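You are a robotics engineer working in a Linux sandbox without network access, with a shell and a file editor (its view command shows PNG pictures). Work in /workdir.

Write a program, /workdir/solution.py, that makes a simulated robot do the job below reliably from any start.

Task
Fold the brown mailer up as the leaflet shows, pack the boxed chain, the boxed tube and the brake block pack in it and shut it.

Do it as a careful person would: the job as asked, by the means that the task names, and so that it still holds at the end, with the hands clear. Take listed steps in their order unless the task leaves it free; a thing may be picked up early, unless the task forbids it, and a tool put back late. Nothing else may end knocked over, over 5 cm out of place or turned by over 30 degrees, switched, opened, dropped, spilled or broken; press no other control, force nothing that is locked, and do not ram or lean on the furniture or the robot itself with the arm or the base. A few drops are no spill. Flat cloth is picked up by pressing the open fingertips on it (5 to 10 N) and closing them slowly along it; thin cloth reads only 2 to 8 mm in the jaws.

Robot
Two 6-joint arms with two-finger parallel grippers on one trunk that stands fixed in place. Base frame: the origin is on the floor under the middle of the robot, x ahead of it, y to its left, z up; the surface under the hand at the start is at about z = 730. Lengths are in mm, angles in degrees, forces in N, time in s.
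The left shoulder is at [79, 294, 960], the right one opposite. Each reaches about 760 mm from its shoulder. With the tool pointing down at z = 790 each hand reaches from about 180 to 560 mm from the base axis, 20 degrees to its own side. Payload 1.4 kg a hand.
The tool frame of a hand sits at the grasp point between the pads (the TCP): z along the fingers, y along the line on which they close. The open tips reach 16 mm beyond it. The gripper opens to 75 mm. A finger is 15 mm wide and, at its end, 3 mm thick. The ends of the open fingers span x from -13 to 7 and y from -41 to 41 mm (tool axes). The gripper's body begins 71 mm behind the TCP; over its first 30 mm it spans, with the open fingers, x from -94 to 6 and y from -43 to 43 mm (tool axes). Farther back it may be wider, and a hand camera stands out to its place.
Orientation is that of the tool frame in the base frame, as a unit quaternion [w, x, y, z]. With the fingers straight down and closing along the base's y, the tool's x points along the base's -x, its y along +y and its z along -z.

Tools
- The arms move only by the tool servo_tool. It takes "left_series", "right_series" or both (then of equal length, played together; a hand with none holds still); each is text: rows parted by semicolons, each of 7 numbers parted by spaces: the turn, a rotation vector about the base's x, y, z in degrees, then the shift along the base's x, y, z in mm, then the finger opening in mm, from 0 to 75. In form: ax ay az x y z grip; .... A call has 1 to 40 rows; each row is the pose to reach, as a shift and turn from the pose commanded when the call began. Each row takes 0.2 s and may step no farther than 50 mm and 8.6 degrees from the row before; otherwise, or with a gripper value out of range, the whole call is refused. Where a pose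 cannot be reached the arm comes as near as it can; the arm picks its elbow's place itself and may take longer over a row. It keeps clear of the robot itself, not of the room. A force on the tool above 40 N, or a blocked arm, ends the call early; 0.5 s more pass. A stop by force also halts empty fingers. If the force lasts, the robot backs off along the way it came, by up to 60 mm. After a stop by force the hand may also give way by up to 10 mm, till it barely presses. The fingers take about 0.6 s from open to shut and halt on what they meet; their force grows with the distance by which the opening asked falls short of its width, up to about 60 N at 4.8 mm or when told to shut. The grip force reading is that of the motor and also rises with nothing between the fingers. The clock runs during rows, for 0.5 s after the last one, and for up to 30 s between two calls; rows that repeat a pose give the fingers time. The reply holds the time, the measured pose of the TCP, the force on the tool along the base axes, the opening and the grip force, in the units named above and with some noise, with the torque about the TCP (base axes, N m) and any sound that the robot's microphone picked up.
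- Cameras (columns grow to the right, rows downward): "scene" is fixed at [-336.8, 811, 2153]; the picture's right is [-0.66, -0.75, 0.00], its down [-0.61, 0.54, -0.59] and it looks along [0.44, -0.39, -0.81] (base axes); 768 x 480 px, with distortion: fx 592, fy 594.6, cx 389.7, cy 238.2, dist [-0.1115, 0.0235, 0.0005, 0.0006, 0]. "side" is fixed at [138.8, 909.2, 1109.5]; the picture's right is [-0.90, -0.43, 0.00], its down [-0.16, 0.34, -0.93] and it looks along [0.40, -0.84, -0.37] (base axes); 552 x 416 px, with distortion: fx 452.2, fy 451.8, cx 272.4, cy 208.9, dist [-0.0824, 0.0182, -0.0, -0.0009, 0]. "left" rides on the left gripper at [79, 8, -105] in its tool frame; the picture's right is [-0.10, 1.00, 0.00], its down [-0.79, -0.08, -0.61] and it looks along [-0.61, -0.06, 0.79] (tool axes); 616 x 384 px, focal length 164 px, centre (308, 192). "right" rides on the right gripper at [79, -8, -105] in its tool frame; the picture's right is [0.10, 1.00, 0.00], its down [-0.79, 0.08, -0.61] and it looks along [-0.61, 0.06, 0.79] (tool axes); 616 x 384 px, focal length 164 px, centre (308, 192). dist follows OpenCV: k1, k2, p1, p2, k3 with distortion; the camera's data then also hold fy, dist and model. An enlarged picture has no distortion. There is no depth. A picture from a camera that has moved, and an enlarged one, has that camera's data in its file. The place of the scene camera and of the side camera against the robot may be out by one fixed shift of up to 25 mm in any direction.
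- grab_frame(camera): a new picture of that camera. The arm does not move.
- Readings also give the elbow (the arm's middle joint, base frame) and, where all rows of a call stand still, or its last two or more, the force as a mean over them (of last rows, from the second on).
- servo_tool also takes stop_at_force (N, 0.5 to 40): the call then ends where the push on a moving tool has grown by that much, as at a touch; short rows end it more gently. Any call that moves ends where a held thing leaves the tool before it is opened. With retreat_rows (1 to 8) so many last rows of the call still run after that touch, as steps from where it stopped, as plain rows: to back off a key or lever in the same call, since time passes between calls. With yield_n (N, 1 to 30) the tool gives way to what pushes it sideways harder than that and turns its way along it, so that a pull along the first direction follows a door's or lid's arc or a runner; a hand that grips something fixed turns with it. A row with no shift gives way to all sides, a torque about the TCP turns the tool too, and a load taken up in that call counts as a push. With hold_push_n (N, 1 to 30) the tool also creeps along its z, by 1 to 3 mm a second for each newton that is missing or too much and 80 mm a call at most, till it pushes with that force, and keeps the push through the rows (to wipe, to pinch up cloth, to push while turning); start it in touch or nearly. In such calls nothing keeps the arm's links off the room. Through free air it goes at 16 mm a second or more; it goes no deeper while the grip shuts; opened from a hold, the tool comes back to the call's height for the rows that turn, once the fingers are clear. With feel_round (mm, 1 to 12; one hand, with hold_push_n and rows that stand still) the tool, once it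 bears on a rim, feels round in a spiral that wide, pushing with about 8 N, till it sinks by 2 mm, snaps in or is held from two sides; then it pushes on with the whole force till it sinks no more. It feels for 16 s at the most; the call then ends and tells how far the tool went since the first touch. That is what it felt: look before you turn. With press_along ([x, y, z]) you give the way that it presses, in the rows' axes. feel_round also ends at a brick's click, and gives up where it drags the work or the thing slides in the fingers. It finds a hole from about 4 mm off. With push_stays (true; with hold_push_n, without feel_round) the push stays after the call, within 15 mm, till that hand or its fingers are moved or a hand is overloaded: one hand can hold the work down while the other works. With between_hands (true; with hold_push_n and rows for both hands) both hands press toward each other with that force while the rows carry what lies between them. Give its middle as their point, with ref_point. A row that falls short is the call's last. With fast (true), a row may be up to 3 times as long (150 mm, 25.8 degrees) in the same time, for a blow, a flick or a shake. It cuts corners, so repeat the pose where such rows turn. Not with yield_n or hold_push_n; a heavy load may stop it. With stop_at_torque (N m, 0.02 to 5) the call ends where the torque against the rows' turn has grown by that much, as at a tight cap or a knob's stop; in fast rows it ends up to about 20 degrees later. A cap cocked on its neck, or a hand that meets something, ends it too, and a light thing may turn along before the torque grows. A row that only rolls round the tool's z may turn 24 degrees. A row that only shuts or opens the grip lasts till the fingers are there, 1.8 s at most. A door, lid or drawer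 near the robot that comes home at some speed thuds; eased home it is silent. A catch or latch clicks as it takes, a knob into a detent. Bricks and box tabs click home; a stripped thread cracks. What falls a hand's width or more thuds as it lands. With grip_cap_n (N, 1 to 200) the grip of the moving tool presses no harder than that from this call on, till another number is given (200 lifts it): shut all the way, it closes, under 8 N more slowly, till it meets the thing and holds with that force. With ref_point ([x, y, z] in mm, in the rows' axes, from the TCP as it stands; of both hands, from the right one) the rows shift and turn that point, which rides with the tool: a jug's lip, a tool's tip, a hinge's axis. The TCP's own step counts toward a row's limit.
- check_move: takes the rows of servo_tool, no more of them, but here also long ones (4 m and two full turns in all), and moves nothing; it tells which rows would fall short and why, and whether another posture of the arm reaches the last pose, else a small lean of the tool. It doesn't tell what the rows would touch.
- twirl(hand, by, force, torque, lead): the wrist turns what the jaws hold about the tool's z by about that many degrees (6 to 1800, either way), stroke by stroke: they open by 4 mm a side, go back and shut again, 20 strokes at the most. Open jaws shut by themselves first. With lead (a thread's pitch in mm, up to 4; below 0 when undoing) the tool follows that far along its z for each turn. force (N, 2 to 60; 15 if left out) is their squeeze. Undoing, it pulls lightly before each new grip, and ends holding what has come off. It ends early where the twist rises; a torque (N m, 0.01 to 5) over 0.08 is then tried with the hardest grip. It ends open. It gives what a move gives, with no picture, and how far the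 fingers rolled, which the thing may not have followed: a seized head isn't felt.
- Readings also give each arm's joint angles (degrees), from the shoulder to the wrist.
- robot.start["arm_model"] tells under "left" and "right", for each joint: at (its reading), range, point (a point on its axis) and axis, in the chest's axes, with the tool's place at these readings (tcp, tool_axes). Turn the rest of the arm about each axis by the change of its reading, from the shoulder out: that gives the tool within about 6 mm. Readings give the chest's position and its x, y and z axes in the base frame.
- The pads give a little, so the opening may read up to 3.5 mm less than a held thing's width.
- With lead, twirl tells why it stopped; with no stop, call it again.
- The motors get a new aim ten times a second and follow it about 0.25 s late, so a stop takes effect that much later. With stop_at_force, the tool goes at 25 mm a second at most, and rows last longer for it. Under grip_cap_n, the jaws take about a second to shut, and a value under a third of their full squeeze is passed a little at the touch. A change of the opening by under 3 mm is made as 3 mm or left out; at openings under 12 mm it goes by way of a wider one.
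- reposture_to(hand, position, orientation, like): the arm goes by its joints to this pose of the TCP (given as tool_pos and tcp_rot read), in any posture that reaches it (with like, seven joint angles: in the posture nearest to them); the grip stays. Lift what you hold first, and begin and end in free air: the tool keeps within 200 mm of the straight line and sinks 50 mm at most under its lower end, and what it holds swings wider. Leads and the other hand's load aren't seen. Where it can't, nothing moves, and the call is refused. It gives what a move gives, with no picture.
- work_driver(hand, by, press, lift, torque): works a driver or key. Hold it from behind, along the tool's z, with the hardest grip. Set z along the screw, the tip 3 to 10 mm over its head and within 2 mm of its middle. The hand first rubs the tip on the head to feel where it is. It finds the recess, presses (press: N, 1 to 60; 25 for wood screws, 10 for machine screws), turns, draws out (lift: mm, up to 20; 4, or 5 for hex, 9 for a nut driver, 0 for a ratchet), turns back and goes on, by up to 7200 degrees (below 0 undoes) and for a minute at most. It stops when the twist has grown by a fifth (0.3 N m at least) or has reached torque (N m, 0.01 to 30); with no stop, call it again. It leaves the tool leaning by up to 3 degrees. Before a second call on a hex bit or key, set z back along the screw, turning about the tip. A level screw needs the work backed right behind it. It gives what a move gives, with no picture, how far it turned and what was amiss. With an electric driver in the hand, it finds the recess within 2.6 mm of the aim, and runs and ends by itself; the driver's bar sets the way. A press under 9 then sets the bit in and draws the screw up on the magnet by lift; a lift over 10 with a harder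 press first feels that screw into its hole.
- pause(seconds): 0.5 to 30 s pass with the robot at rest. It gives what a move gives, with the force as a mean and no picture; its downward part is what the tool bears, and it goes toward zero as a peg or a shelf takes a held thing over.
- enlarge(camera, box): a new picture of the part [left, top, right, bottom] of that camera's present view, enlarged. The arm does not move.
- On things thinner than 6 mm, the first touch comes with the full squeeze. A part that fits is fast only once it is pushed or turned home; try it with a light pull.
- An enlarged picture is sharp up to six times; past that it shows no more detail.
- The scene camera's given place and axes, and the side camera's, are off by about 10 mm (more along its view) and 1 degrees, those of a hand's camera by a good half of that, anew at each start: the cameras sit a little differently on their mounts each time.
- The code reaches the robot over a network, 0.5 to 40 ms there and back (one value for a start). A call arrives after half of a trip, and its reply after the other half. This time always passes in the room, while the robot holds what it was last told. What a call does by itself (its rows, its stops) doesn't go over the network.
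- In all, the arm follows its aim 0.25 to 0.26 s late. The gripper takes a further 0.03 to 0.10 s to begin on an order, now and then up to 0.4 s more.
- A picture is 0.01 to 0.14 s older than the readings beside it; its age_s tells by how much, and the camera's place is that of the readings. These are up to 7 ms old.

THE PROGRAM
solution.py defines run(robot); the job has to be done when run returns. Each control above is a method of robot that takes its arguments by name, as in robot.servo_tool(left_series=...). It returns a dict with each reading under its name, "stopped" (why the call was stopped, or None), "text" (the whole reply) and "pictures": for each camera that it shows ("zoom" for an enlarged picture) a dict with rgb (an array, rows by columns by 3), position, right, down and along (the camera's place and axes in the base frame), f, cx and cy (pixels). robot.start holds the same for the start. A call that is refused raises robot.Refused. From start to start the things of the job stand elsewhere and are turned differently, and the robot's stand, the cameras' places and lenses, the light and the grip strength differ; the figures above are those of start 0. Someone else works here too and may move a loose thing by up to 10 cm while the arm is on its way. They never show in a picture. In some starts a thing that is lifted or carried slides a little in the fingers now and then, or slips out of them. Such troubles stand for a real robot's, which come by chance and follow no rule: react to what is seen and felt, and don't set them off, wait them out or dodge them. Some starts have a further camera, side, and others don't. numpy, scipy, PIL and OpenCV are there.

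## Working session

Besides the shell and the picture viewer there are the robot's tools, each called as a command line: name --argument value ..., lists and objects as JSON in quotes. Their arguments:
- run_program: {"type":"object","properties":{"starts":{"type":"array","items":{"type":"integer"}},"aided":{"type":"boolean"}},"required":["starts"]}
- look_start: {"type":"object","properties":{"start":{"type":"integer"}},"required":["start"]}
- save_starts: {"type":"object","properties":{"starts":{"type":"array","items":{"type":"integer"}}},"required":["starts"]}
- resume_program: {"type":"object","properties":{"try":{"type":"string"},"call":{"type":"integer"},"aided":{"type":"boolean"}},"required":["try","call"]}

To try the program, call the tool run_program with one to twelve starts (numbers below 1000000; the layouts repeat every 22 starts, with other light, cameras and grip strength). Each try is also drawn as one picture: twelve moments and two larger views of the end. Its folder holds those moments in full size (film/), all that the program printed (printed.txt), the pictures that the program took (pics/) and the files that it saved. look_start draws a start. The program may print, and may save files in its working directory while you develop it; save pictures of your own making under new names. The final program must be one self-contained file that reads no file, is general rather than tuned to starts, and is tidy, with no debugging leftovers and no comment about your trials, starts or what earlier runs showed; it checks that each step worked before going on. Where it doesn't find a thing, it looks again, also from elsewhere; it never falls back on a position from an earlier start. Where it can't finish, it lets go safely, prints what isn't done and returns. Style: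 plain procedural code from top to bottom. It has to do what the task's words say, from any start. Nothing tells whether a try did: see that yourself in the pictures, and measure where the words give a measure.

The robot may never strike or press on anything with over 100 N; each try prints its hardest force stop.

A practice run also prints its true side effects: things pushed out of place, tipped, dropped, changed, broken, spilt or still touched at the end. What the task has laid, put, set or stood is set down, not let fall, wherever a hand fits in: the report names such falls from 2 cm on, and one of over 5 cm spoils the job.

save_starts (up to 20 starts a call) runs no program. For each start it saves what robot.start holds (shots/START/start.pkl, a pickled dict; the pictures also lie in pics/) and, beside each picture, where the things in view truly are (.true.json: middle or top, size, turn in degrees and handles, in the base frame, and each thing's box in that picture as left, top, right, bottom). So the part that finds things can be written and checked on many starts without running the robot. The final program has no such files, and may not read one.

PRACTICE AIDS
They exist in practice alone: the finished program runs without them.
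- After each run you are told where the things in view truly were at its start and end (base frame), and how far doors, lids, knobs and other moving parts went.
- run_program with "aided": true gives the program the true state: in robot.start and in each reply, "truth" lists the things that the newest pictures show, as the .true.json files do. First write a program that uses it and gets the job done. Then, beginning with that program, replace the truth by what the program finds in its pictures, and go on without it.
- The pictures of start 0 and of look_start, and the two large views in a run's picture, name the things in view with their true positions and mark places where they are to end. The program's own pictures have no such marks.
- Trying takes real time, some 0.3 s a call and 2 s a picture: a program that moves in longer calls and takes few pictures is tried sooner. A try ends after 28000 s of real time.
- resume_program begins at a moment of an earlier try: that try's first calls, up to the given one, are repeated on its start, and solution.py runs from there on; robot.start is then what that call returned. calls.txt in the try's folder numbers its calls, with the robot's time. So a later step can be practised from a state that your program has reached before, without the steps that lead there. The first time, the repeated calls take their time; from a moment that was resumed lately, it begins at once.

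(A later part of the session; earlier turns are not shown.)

View /workdir/v/a.png

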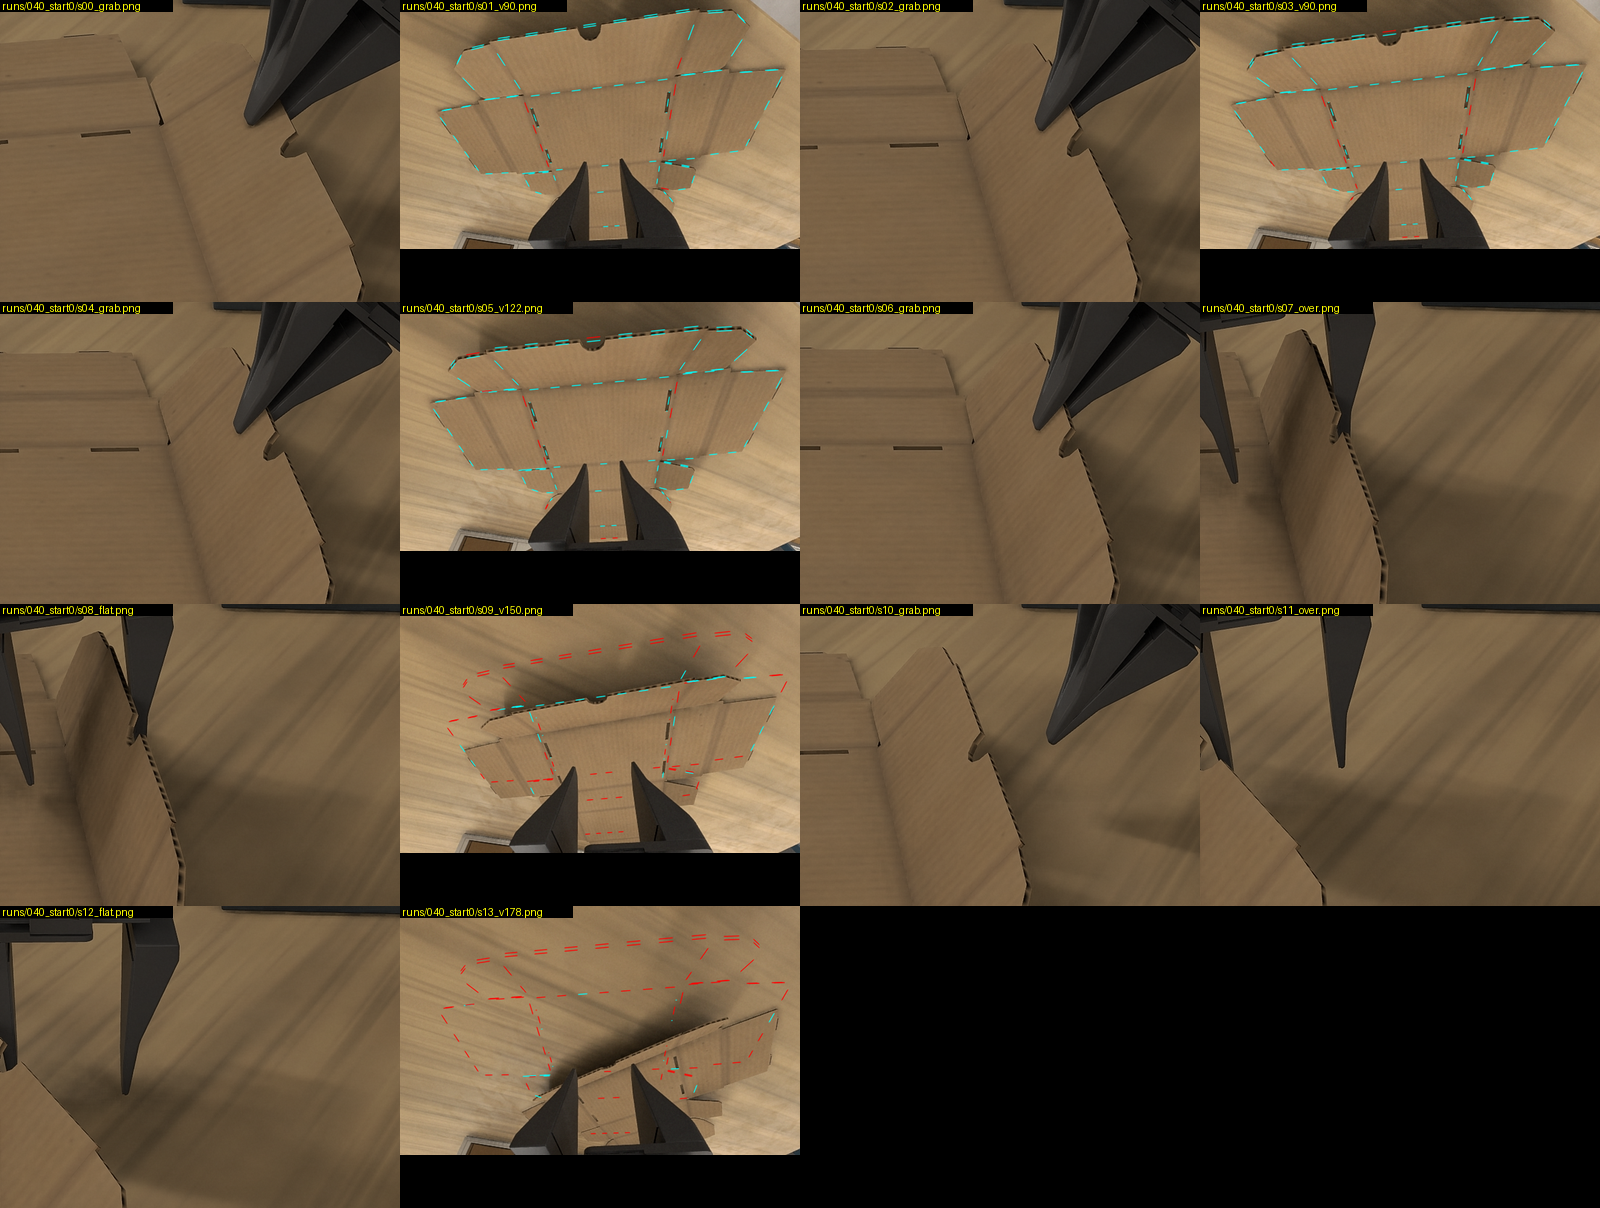

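```bash
cd /workdir && ls
```

```text
exp
old
pics
runs
shots
solution.py
src
start0
tools
v
```

```bash
cd /workdir && cat src/a_base.py src/b_arm.py
```

```text
import numpy as np
import cv2
from scipy.ndimage import gaussian_filter1d
from scipy.optimize import least_squares
from scipy.spatial.transform import Rotation

HANDS = ("left", "right")
TABLE = 730.0
TIP = np.array([0.0, 0.0, 16.0])
UP = np.array([0.0, 0.0, 1.0])
S = {}


def vec(*a):
    return np.array(a, float)


def unit(a):
    return np.asarray(a, float) / np.linalg.norm(a)


def turn(axis, degrees):
    return Rotation.from_rotvec(unit(axis) * np.radians(degrees)).as_matrix()


def rotvec(R):
    return np.degrees(Rotation.from_matrix(R).as_rotvec())


def from_rotvec(degrees):
    return Rotation.from_rotvec(np.radians(degrees)).as_matrix()


def frame(p, R=np.eye(3)):
    T = np.eye(4)
    T[:3, :3], T[:3, 3] = R, p
    return T


def inv(T):
    return frame(-T[:3, :3].T @ T[:3, 3], T[:3, :3].T)


def apply(T, points):
    return np.asarray(points, float) @ T[:3, :3].T + T[:3, 3]


def axes(z, x):
    """Tool axes with the fingers along z and the camera's side toward x."""
    z = unit(z)
    y = unit(np.cross(z, x))
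    return np.column_stack([np.cross(y, z), y, z])


def between(A, B, s):
    R = from_rotvec(s * rotvec(B[:3, :3] @ A[:3, :3].T)) @ A[:3, :3]
    return frame(A[:3, 3] + s * (B[:3, 3] - A[:3, 3]), R)


def sin(degrees):
    return np.sin(np.radians(degrees))


def cos(degrees):
    return np.cos(np.radians(degrees))
# ---------------------------------------------------------------- the arms
# Every pose is that of the point between the fingertips. S["x"] holds all that is estimated from pictures:
# each arm's errors (6 joints, 6 of the camera's mount, 3 of its foot), the mailer's place and its folds.
PART = {"left": slice(0, 15), "right": slice(15, 30), "box": slice(30, 33), "folds": slice(33, 49),
        "play": slice(49, 55)}
STIFFNESS = np.array([300.0, 300.0, 300.0, 12.0, 11.0, 10.0])
WRIST_LAG = np.array([0.0, 0.0, 0.0, 0.13, 0.13, 0.13])


def arm_chain(model, chest):
    keep = [0, 1, 3, 4, 5, 6]
    chain = {key: np.array(model[key], float)[keep] for key in ("at", "range", "point", "axis")}
    chain["point"] = chain["point"] + chest
    R = Rotation.from_matrix(np.array(model["tool_axes"], float).T).as_matrix()
    chain["tip"] = frame(np.array(model["tcp"]) + chest, R) @ frame(TIP)
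    chain["cross"] = [np.cross(np.eye(3), unit(a)) for a in chain["axis"]]
    return chain


def forward(chain, q):
    """The fingertips' pose at joint angles q, with each joint's point and axis."""
    R, p = np.eye(3), np.zeros(3)
    points, directions = [], []
    for K, point, axis, a in zip(chain["cross"], chain["point"], chain["axis"], np.radians(q - chain["at"])):
        points.append(R @ point + p)
        directions.append(R @ axis)
        R = R @ (np.eye(3) + np.sin(a) * K + (1 - np.cos(a)) * K @ K)
        p = points[-1] - R @ point
    return frame(p, R) @ chain["tip"], np.array(points), np.array(directions)


def inverse(chain, goal, q):
    """Joint angles near q for a pose, and whether they reach it."""
    q = np.array(q, float)
    for _ in range(40):
        T, points, directions = forward(chain, q)
        error = np.r_[goal[:3, 3] - T[:3, 3], 200 * np.radians(rotvec(goal[:3, :3] @ T[:3, :3].T))]
        if np.linalg.norm(error) < 0.02:
            return q, True
        J = np.vstack([np.cross(directions, T[:3, 3] - points).T, 200 * directions.T])
        step = np.degrees(np.linalg.solve(J.T @ J + 60 * np.eye(6), J.T @ error))
        q += step * min(1.0, 25 / np.abs(step).max())
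    return q, False


def real(hand, q, x=None):
    """Where the fingertips truly are when the motors read q."""
    error = (S["x"] if x is None else x)[PART[hand]]
    return frame(error[12:]) @ forward(S[hand]["chain"], q + error[:6])[0]


def motors(hand, T, q):
    """Motor angles near q for a true pose, and the degrees left to the nearest joint end (below 0: out of reach)."""
    chain, error = S[hand]["chain"], S["x"][PART[hand]]
    q, reached = inverse(chain, frame(-error[12:]) @ T, q + error[:6])
    q = q - error[:6]
    room = min(np.min(q - chain["range"][:, 0]), np.min(chain["range"][:, 1] - q), 162 - q[2], q[2] - 32)
    return q, room if reached else -99.0


def pushing(hand, T, force, at=(0, 0, 0)):
    """The pose to aim at so that the soft joints leave the hand at T, exerting this force at a point of it."""
    q, _ = motors(hand, T, S[hand]["joints"])
    tip, points, directions = forward(S[hand]["chain"], q + S["x"][PART[hand]][:6])
    torque = np.cross(directions, apply(tip, at) - points) @ force / 1000
    return real(hand, q + np.degrees(torque / STIFFNESS))


def note(reply):
    """Keep the newest readings."""
    for hand in HANDS:
        if hand + "_tool_pos" in reply:
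            w, x, y, z = reply[hand + "_tcp_rot"]
            told = frame(reply[hand + "_tool_pos"], Rotation.from_quat([x, y, z, w]).as_matrix()) @ frame(TIP)
            arm = S[hand]
            arm["joints"] = inverse(arm["chain"], told, np.delete(reply[hand + "_joint angles"], 2))[0]
            arm["force"] = np.array(reply[hand + "_force"], float)
            arm["squeeze"] = reply[hand + "_grasp_force"]
            arm["width"] = reply[hand + "_width"]
    return reply


def pose(hand):
    return real(hand, S[hand]["joints"])


def aim(hand):
    return real(hand, S[hand]["sent"])


def begin(robot):
    arm = [2.5] * 6 + [5.0] * 3 + [0.5] * 3 + [5.0, 5.0, 3.0]
    S.clear()
    S.update(robot=robot, x=np.zeros(55), doubt=np.diag(np.r_[arm, arm, np.zeros(25)] ** 2))
    for hand in HANDS:
        S[hand] = {"chain": arm_chain(robot.start["arm_model"][hand], np.array(robot.start["chest position"]))}
    note(robot.start)
    for hand in HANDS:
        S[hand].update(sent=S[hand]["joints"], grip=S[hand]["width"])


def play(rows, **options):
    """Send rows of (pose, opening) for one hand or both; tells why the arm stopped, if it did."""
    count = len(next(iter(rows.values())))
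    for first in range(0, count, 40):
        series, ends = {}, {}
        for hand, poses in rows.items():
            chain, q = S[hand]["chain"], S[hand]["sent"]
            start = forward(chain, q)[0] @ frame(-TIP)
            path, lines = [q], [np.zeros(7)]
            for T, _ in poses[first:first + 40]:
                q, room = motors(hand, T, q)
                if room < 0:
                    return f"the {hand} hand does not reach {T[:3, 3].round()} {q.round()}"
                path.append(q)
            path.append(q)
            for i, (_, grip) in enumerate(poses[first:first + 40]):
                lead = WRIST_LAG * (path[i + 2] - path[i]) / 0.4 if i + 3 < len(path) else 0
                tcp = forward(chain, path[i + 1] + lead)[0] @ frame(-TIP)
                lines.append([*rotvec(tcp[:3, :3] @ start[:3, :3].T), *(tcp[:3, 3] - start[:3, 3]), grip])
            if (np.linalg.norm(np.diff(lines, axis=0)[:, :6].reshape(-1, 2, 3), axis=2) > [8.4, 49]).any():
                series["fast"] = True
            series[hand + "_series"] = ";".join(" ".join(f"{n:.3f}" for n in line) for line in lines[1:])
            ends[hand] = (q, grip)
        reply = note(S["robot"].servo_tool(**series, **options))
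        why = reply["stopped"] or next((reply[key] for key in reply if "out of reach" in key), None)
        for hand, (q, grip) in ends.items():
            S[hand].update(sent=S[hand]["joints"] if why else q, grip=grip)
        if why:
            return why
    return None


def rows_through(hand, poses, speed, grip=None, rest=0):
    grip = S[hand]["grip"] if grip is None else grip
    rows, A = [], aim(hand)
    for B in poses:
        way = np.linalg.norm(B[:3, 3] - A[:3, 3]) / (0.2 * speed)
        swing = np.linalg.norm(rotvec(B[:3, :3] @ A[:3, :3].T)) / np.clip(speed / 15, 2.0, 6.0)
        n = max(1, int(np.ceil(max(way, swing) - 1e-6)))
        rows += [(between(A, B, (i + 1) / n), grip) for i in range(n)]
        A = B
    return rows + [(A, grip)] * rest


def move(hand, poses, speed=150, grip=None, rest=0, **options):
    why = play({hand: rows_through(hand, poses, speed, grip, rest)}, **options)
    if why:
        raise RuntimeError(why)


def place(hand, poses, **options):
    """Move, and make up for what the joints' friction leaves of the way."""
    move(hand, poses, rest=3, **options)
    move(hand, [poses[-1] @ inv(pose(hand)) @ aim(hand)], rest=1)
```

```bash
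cd /workdir && cat src/c_blank.py src/d_see.py src/z_dev.py
```

```text
# ---------------------------------------------------------------- the mailer's shape
# Flat coordinates: u along its length, v toward the lid, and the card's middle at height 0.
HALF_CARD = 1.5


def cut_pattern():
    """Each panel's parent, a point on its crease, the way it leads from there, and its outline."""
    def both(half):
        return half + [(-u, v) for u, v in half[::-1]]
    panels = {
        "base": (None, (0, 0), (0, 1), both([(98.3, -59), (98.3, 59)])),
        "front wall": ("base", (0, -59), (0, -1), both([(95, -59), (95, -120.5)])),
        "back wall": ("base", (0, 59), (0, 1), both([(95, 59), (95, 120)])),
        "lid": ("back wall", (0, 120), (0, 1), both([(87.4, 120), (87.4, 234.3)])),
        "tuck flap": ("lid", (0, 234.3), (0, 1), both([(82.3, 234.3), (82.3, 268), (75.5, 282), (62, 288.5)]))}
    ear = [(95, 62), (146.5, 62), (150, 65.5), (150, 102), (126, 116), (95, 118)]
    wing = [(87.4, 122.5), (97, 124), (108, 131), (120, 143.5), (139, 172), (139, 210), (87.4, 227)]
    for side, s in (("left", -1), ("right", 1)):
        for name, parent, crease, outline in (
                ("front ear", "front wall", 95, [(u, -v) for u, v in ear]),
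                ("back ear", "back wall", 95, ear),
                ("outer wall", "base", 98.3, [(98.3, -60), (159.3, -60.5), (159.3, 60.5), (98.3, 60)]),
                ("wall top", side + " outer wall", 159.3, [(159.3, -56), (166, -56), (166, 56), (159.3, 56)]),
                ("inner wall", side + " wall top", 166, [(166, -56), (225.3, -53.5), (225.3, 53.5), (166, 56)]),
                ("lid wing", "lid", 87.4, wing)):
            panels[f"{side} {name}"] = (parent, (s * crease, 0), (s, 0), [(s * u, v) for u, v in outline])
    return {name: (parent, vec(*point, 0), vec(*way, 0), np.array(outline, float))
            for name, (parent, point, way, outline) in panels.items()}


PANELS = cut_pattern()
FOLDS = list(PANELS)[1:]
EDGE, CREASE, SLOT = range(3)


def blank_lines():
    """Short pieces of every cut edge, crease and slot: panel, kind, both ends and the way out of the panel."""
    lines = []

    def add(panel, kind, a, b, out, heights=(HALF_CARD, -HALF_CARD)):
        count = max(1, round(np.linalg.norm(b - a) / 28))
        for i in range(count):
            for z in heights:
                ends = [vec(*(a + (b - a) * (i + s) / count), z) for s in (0.08, 0.92)]
                lines.append((panel, kind, ends, vec(*out[:2], 0)))

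    for i, (name, (parent, point, way, outline)) in enumerate(PANELS.items()):
        for a, b in zip(outline, np.roll(outline, -1, 0)):
            creases = [other for other, (above, p, w, _) in PANELS.items() if above and name in (other, above)
                       and abs((a - p[:2]) @ w[:2]) + abs((b - p[:2]) @ w[:2]) < 0.1]
            out = unit([b[1] - a[1], a[0] - b[0]])
            if name in creases:
                add(i, CREASE, a, b, way)
            elif not creases and np.linalg.norm(b - a) > 14:
                add(i, EDGE, a, b, out * np.sign(out @ (a - outline.mean(0))))
    for u in (-92, 92):
        for v in (-31, 31):
            add(0, SLOT, vec(u, v - 11), vec(u, v + 11), vec(1, 0), [HALF_CARD])
            for end in (-12.5, 12.5):
                add(0, EDGE, vec(u - 1.5, v + end), vec(u + 1.5, v + end), vec(0, -np.sign(end)), [HALF_CARD])
    return [np.array(column) for column in zip(*lines)]


LINE_PANEL, LINE_KIND, LINE_ENDS, LINE_OUT = blank_lines()


def box_frame(x=None):
    """The middle of the mailer's base, on the table."""
    px, py, yaw = (S["x"] if x is None else x)[PART["box"]]
    return frame([px, py, TABLE], turn(UP, yaw))


def fold(name):
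    return S["x"][PART["folds"]][FOLDS.index(name)]


def hinge(name, degrees):
    _, point, way, _ = PANELS[name]
    return frame(point, turn(np.cross(way, UP), degrees)) @ frame(-point)


def panel_frames(x=None):
    """For each panel, the transform that takes its flat coordinates to where it is."""
    x = S["x"] if x is None else x
    frames = {"base": box_frame(x) @ frame(HALF_CARD * UP)}
    for name, degrees in zip(FOLDS, x[PART["folds"]]):
        frames[name] = frames[PANELS[name][0]] @ hinge(name, degrees)
    return frames


def expect(what, value, spread):
    """Start the estimate of a fold, or of the mailer's place, afresh; with no value, from where it was."""
    where = np.arange(55)[PART[what]] if what in PART else [PART["folds"].start + FOLDS.index(what)]
    if value is not None:
        S["x"][where] = value
    S["doubt"][where, :] = 0
    S["doubt"][:, where] = 0
    S["doubt"][where, where] = np.square(spread)


def hidden(points, eye, frames):
    """Which of the points lie behind a panel, seen from the eye."""
    behind = np.zeros(len(points), bool)
    for name, F in frames.items():
        outline, local, source = PANELS[name][3], apply(inv(F), points), apply(inv(F), eye)
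        crosses = local[:, 2] * source[2] < 0
        share = local[:, 2:] / np.where(crosses, local[:, 2] - source[2], 1)[:, None]
        hit = (local + share * (source - local))[:, None, :2] - outline
        side = np.roll(outline, -1, 0) - outline
        area = side[:, 0] * hit[..., 1] - side[:, 1] * hit[..., 0]
        behind |= crosses & ((area > 0).all(1) | (area < 0).all(1))
    return behind
# ---------------------------------------------------------------- seeing with the hands' cameras
WIDE = [98, 0, 518, 262]
APEX = vec(6.0, 2.0, 0.0)


def told_camera(picture):
    R = np.column_stack([picture["right"], picture["down"], picture["along"]])
    return frame(picture["position"], Rotation.from_matrix(R).as_matrix())


def photo(hand, box=WIDE):
    picture = dict(S["robot"].enlarge(camera=hand, box=box)["pictures"]["zoom"])
    q = S[hand]["joints"]
    picture.update(hand=hand, joints=q, width=S[hand]["width"],
                   mount=inv(forward(S[hand]["chain"], q)[0]) @ told_camera(picture))
    return picture


def mount(picture, x):
    error = x[PART[picture["hand"]]]
    return frame(error[6:9]) @ picture["mount"] @ frame(0, from_rotvec(error[9:12]))


def camera(picture, x=None):
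    x = S["x"] if x is None else x
    slack = x[PART["play"]]
    return real(picture["hand"], picture["joints"], x) @ frame(slack[:3], from_rotvec(slack[3:])) @ mount(picture, x)


def project(picture, C, points):
    local = apply(inv(C), points)
    ray = local[..., :2] / np.maximum(local[..., 2:], 1.0)
    k = picture.get("dist", [0, 0])
    r2 = np.minimum((ray ** 2).sum(-1, keepdims=True), 1.5)
    focal = vec(picture["f"], picture.get("fy", picture["f"]))
    return ray * (1 + k[0] * r2 + k[1] * r2 ** 2) * focal + [picture["cx"] - 0.5, picture["cy"] - 0.5]


def sample(image, pixels):
    grid = pixels.astype(np.float32).reshape(-1, pixels.shape[-2], 2)
    values = cv2.remap(image, grid[..., 0], grid[..., 1], cv2.INTER_LINEAR, borderValue=[np.nan] * 4)
    return values.reshape(pixels.shape[:-1] + image.shape[2:])


def root(doubt):
    """Columns that span the doubt, each one standard deviation long."""
    size, ways = np.linalg.eigh(doubt)
    return ways[:, size > 1e-6] * np.sqrt(size[size > 1e-6])


def see_fingertips(hand):
    """Learn how the camera sits on its mount from where the open fingers' ends show."""
    picture = photo(hand, [231, 125, 385, 221])
    red = cv2.GaussianBlur(picture["rgb"][..., 0], (0, 0), 0.8)
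    dark = (red < (np.percentile(red[-60:], 10) + np.median(red[:200])) / 2).astype(np.uint8)
    _, labels, stats, _ = cv2.connectedComponentsWithStats(cv2.morphologyEx(dark, cv2.MORPH_OPEN, np.ones((7, 7))))
    tips = np.array([(APEX + [0, picture["width"] / 2, 0]) * [1, s, 1] for s in (-1, 1)])
    expected = project(picture, mount(picture, S["x"]), tips)
    across = unit(expected[1] - expected[0])
    seen = []
    for label in 1 + np.argsort(-stats[1:, cv2.CC_STAT_AREA])[:2]:
        pixels = np.argwhere(labels == label)[:, ::-1]
        height = pixels @ [across[1], -across[0]]
        end = pixels[height > height.max() - 5].mean(0)
        seen.append(end + 2.5 * vec(across[1], -across[0]))
    if len(seen) < 2:
        return False
    seen = np.array(sorted(seen, key=lambda p: p[0]))
    L = root(S["doubt"])
    fit = least_squares(lambda z: np.r_[(project(picture, mount(picture, S["x"] + L @ z), tips) - seen).ravel(), z],
                        np.zeros(L.shape[1]))
    if fit.cost > 12:
        return False
    S.update(x=S["x"] + L @ fit.x, doubt=L @ np.linalg.inv(fit.jac.T @ fit.jac) @ L.T)
    return True


def card_image(picture):
    """Brightness and redness, as logarithms; blank where a wide patch is neither card nor wood."""
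    logs = np.log(picture["rgb"].astype(np.float32) + 4)
    r, g, b = np.moveaxis(cv2.blur(logs, (3, 3)), 2, 0)
    brown = (r - b > 0.2) & (r - b < 1.15) & (r - g > 0.02) & (r - g < 0.55)
    brown &= g > np.median(g[brown]) - 0.95 if brown.any() else False
    other = cv2.morphologyEx((~brown).astype(np.uint8), cv2.MORPH_OPEN, np.ones((9, 9)))
    image = np.dstack([logs[..., 1], 3 * (r - g)])
    image[cv2.dilate(other, np.ones((7, 7))) > 0] = np.nan
    return image


def finger_shadow(picture, x):
    """Where the hand's own fingers stand in its picture."""
    covered = np.zeros(picture["rgb"].shape[:2], np.uint8)
    for s in (-1, 1):
        corners = [(px, s * (picture["width"] / 2 + py), pz) for pz, back, thick in ((2, -8, 5), (-45, -47, 17))
                   for px in (7, back) for py in (-1.5, thick)]
        pixels = project(picture, mount(picture, x), np.array(corners))
        cv2.fillConvexPoly(covered, cv2.convexHull(pixels.round().astype(np.int32)), 1)
    return covered > 0


def line_points(x, flat):
    F = np.array(list(panel_frames(x).values()))[LINE_PANEL]
    return np.einsum("nij,n...j->n...i", F[:, :3, :3], flat) + F[:, None, :3, 3]


def line_peaks(picture, image, x, reach):
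    """For each line in view, the likeliest places across it (pixels from where x has it) and how clear they are."""
    C, middle = camera(picture, x), LINE_ENDS.mean(1, keepdims=True)
    points = line_points(x, np.concatenate([LINE_ENDS, middle, middle + LINE_OUT[:, None]], 1))
    pixels = project(picture, C, points)
    along = pixels[:, 1] - pixels[:, 0]
    length = np.linalg.norm(along, axis=1)
    normal = along[:, ::-1] * [1, -1] / np.maximum(length, 1e-6)[:, None]
    depth = apply(inv(C), points[:, 2])[:, 2]
    bent = np.abs(np.r_[0, x[PART["folds"]]])[LINE_PANEL] > 25
    band = (LINE_KIND == SLOT) | (LINE_KIND == CREASE) & ~bent
    scale = np.where(band, np.abs(((pixels[:, 3] - pixels[:, 2]) * normal).sum(1)), picture["f"] / np.maximum(depth, 1))
    covered = hidden(points[:, :2].reshape(-1, 3), C[:3, 3], panel_frames(x)).reshape(-1, 2).any(1)
    double = band & (np.abs(middle[:, 0, 0]) > 150)
    use = np.flatnonzero(~covered & ~double & (depth > 40) & (scale > 0.3) & (length > 2)
                         & ~np.isnan(sample(image, pixels[:, :3])).any((1, 2)))
    if len(use) < 8:
        return None
    band, scale = band[use], scale[use]
    step = np.where(band, 0.6 * scale, 0.6)
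    offsets = step[:, None] * np.arange(-reach - 10, reach + 11)
    grid = (pixels[use, 0, None, None] + np.linspace(0, 1, 16)[:, None, None] * along[use, None, None]
            + offsets[:, None, :, None] * normal[use, None, None])
    profile = sample(image, grid).mean(1)
    ridge = gaussian_filter1d(profile[..., 0] - np.nanmean(profile[..., 0], 1, keepdims=True), 3.5, 1, order=2, truncate=3.5)
    edge = np.linalg.norm(gaussian_filter1d(profile, 1.3, 1, order=1, truncate=3), axis=-1)
    response = np.nan_to_num(np.where(band[:, None], ridge / 0.0012, edge / 0.012))
    response[LINE_KIND[use] == SLOT] /= 4
    before, here, after = response[:, :-2], response[:, 1:-1], response[:, 2:]
    peaks = np.where((here > before) & (here >= after) & (here > 0) & (before * after != 0), here, 0)
    places = offsets[:, 1:-1] + step[:, None] * 0.5 * (before - after) / np.minimum(before - 2 * here + after, -1e-6)
    best = np.argsort(-peaks, 1)[:, :6]
    clear = np.take_along_axis(peaks, best, 1) ** 3
    noise = np.hypot(0.4, scale * np.where((LINE_KIND[use] == CREASE) & ~band, 1.3, 0.45))
    return use, normal[use], np.take_along_axis(places, best, 1).clip(-999, 999), clear / (1 + clear), noise


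def best_match(A, z0, places, clear, noise, tries, blur):
    """The parameters that put the most lines on peaks; lines move by A per unit of the parameters."""
    z = z0 + np.random.default_rng(0).normal(size=(tries, len(z0))) * np.linspace(0, 1.3, tries)[:, None]
    sway = np.linalg.norm(A, axis=1)
    for share in [*np.geomspace(blur, 0.02, 12), 0, 0, 0]:
        spread = np.hypot(noise, share * sway)
        miss = places - ((z - z0) @ A.T)[..., None]
        like = clear * np.exp(-0.5 * (miss / spread[:, None]) ** 2)
        total = like.sum(-1) + 1e-12
        weight = total / (total + 0.1) / spread ** 2
        goal = (like * places).sum(-1) / total + A @ z0
        normal = A.T * weight[:, None] @ A + np.eye(len(z0))
        z = np.linalg.solve(normal, ((weight * goal) @ A)[..., None])[..., 0]
    best = np.argmax(np.log(total + 0.1).sum(1) - 0.5 * (z ** 2).sum(1))
    return z[best], normal[best], total[best] / (total[best] + 0.1)


def fit_mailer(picture):
    """Bring the estimates into line with a picture; tells how well each line in view matched (None: no fit)."""
    expect("play", 0, [0.8, 0.8, 0.6, 0.25, 0.25, 0.2])
    image = card_image(picture)
    image[finger_shadow(picture, S["x"])] = np.nan
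    L = root(S["doubt"])
    z = np.zeros(L.shape[1])

    def middles(x):
        return project(picture, camera(picture, x), line_points(x, LINE_ENDS.mean(1, keepdims=True))[:, 0])

    for reach, tries, blur in ((55, 120, 0.4), (20, 1, 0.1), (8, 1, 0.03)):
        x = S["x"] + L @ z
        found = line_peaks(picture, image, x, reach)
        if found is None:
            return None
        use, normal, places, clear, noise = found
        now = middles(x)
        A = np.array([((middles(x + 0.01 * column) - now)[use] * normal).sum(1) / 0.01 for column in L.T]).T
        z, sure, matched = best_match(A, z, places, clear, noise, tries, blur)
    match = np.full(len(LINE_KIND), np.nan)
    match[use] = matched
    S["tried"] = (S["x"] + L @ z, match)
    if matched.sum() < 12 or matched.mean() < 0.4:
        return None
    S.update(x=S["x"] + L @ z, doubt=L @ np.linalg.inv(sure) @ L.T)
    return match


# ---------------------------------------------------------------- dev helpers
import pickle, time, traceback
from PIL import Image
np.set_printoptions(precision=1, suppress=True, linewidth=200)
DEV = dict(n=0, calls=[], truth={}, t0=time.time(), simt=0)


def log(*a):
    with open("log.txt", "a") as f:
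        print(f"[{DEV.get('base', 0) + len(DEV['calls'])} {DEV['simt']:.0f}s]", *a, file=f)


def remember():
    n = DEV.get('base', 0) + len(DEV['calls'])
    DEV.setdefault('states', {})[n] = pickle.dumps((n, {k: v for k, v in S.items() if k != 'robot'}))


class Spy:
    def __init__(self, robot):
        self.r = robot; self.start = robot.start; self.Refused = robot.Refused
        self.keep("start", {}, robot.start); DEV['calls'].clear()
        DEV['cams'] = dict(robot.start.get('pictures', {}))
    def keep(self, name, kw, r):
        for t in r.get("truth", []): DEV["truth"][t["name"].replace("brown mailer ", "")] = dict(t, call=len(DEV['calls']) + 1)
        DEV['simt'] = r.get('time', DEV['simt'])
        DEV['last'] = r
        DEV["calls"].append((name, kw, {k: (v if k != "pictures" else {c: {a: b for a, b in p.items() if a != 'rgb'} for c, p in v.items()}) for k, v in r.items()}))
        if r.get('stopped'): log('STOPPED', r['stopped'])
        for k in r:
            if not (k.startswith(('left_', 'right_', 'chest')) or 'joints allow' in k or k in ('stopped', 'text', 'time', 'truth', 'pictures', 'taken', 'arm_model', 'stops so far') or k.startswith('stopped in')) and name not in ('check_move', 'enlarge', 'start'): log('NOTE', k, r[k])
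    def __getattr__(self, name):
        def call(**kw):
            remember()
            r = getattr(self.r, name)(**kw); self.keep(name, kw, r); return r
        return call


def dev_proj(p, X):
    d = np.array(X) - p['position']
    x = d @ p['right'] / (d @ p['along']); y = d @ p['down'] / (d @ p['along'])
    k = p.get('dist', [0] * 5); r2 = x * x + y * y; s = 1 + k[0] * r2 + k[1] * r2 * r2
    return np.array([p['cx'] + p['f'] * x * s, p['cy'] + p.get('fy', p['f']) * y * s]), d @ p['along']


def snap(name, X, half=150, cam='side'):
    if cam not in DEV['cams']:
        DEV['cams'][cam] = S['robot'].grab_frame(camera=cam)['pictures'][cam]
    p = DEV['cams'][cam]; c, d = dev_proj(p, X); H, W = p['rgb'].shape[:2]
    h = min(half * p['f'] / d, H / 2 - 1); w = h * W / H
    c = np.clip(c, [w, h], [W - w, H - h])
    z = S['robot'].enlarge(camera=cam, box=[int(c[0] - w), int(c[1] - h), int(c[0] + w), int(c[1] + h)])
    Image.fromarray(z['pictures']['zoom']['rgb']).save(f"s{DEV['n']:02d}_{name}.png"); DEV['n'] += 1


def true_box():
    m = DEV['truth']['brown mailer']
    return frame([m['centre'][0], m['centre'][1], TABLE], turn(UP, m['yaw']))


def angles():
    n = len(DEV['calls']); m = DEV['truth'].get('brown mailer')
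    if not m: return ''
    ab = lambda k: ''.join(w[0] for w in k.split()).upper() if k != 'lid' else 'LID'
    return f"M{m['centre'][0]:.0f},{m['centre'][1]:.0f},{m['centre'][2]:.0f},{m['yaw']:.0f},t{m.get('tilt')}{'' if m['call']>=n else '?'} " + ' '.join(f"{ab(k)}={t['now']:.0f}" for k, t in sorted(DEV['truth'].items()) if 'now' in t and t['call'] >= n and abs(t['now'])>0.5)


def state(hand, M=np.eye(4), tag=''):
    a = S[hand]; A = inv(M) @ aim(hand); Rd = inv(M) @ pose(hand)
    log(tag, hand[0], 'aim', A[:3, 3], 'read', Rd[:3, 3], 'F', a['force'] @ M[:3, :3], 'w', a['width'], angles())


def mark(name):
    n = DEV.get('base', 0) + len(DEV['calls'])
    log('MARK', name, 'call', n, 'real', round(time.time() - DEV['t0']), angles())
    pickle.dump((n, {k: v for k, v in S.items() if k != 'robot'}), open(f'mark_{name}.pkl', 'wb'))


def resume(robot):
    import base64, zlib
    n, state = pickle.loads(zlib.decompress(base64.b64decode(RESUME)))
    S.clear(); S.update(state); S['robot'] = robot; DEV['base'] = n


def overlay(picture, x=None, match=None):
    x = S['x'] if x is None else x
    im = picture['rgb'].astype(np.float32); im = np.clip(im * 150 / np.median(im[:200, :, 0]), 0, 255).astype(np.uint8)
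    P = project(picture, camera(picture, x), line_points(x, LINE_ENDS))
    for i, p in enumerate(P):
        m = 1 if match is None else match[i]
        if np.isnan(m) or abs(p).max() > 3000: continue
        a, b = p[0] * .75 + p[1] * .25, p[0] * .25 + p[1] * .75
        cv2.line(im, tuple((a * 16).round().astype(int).tolist()), tuple((b * 16).round().astype(int).tolist()), (0, 255, 255) if m > .5 else (255, 0, 0), 1, cv2.LINE_AA, 4)
    return im


def must(why):
    if why: raise RuntimeError(why)


def run(robot):
    spy = Spy(robot)
    try:
        main(spy)
    except Exception:
        log('\n'.join(l for l in traceback.format_exc().splitlines()[3:] if not set(l) <= set(' ~^')))
    finally:
        pickle.dump(DEV['calls'], open('calls.pkl', 'wb'))
        remember(); pickle.dump(DEV['states'], open('states.pkl', 'wb'))
        log('real time', time.time() - DEV['t0'])
```

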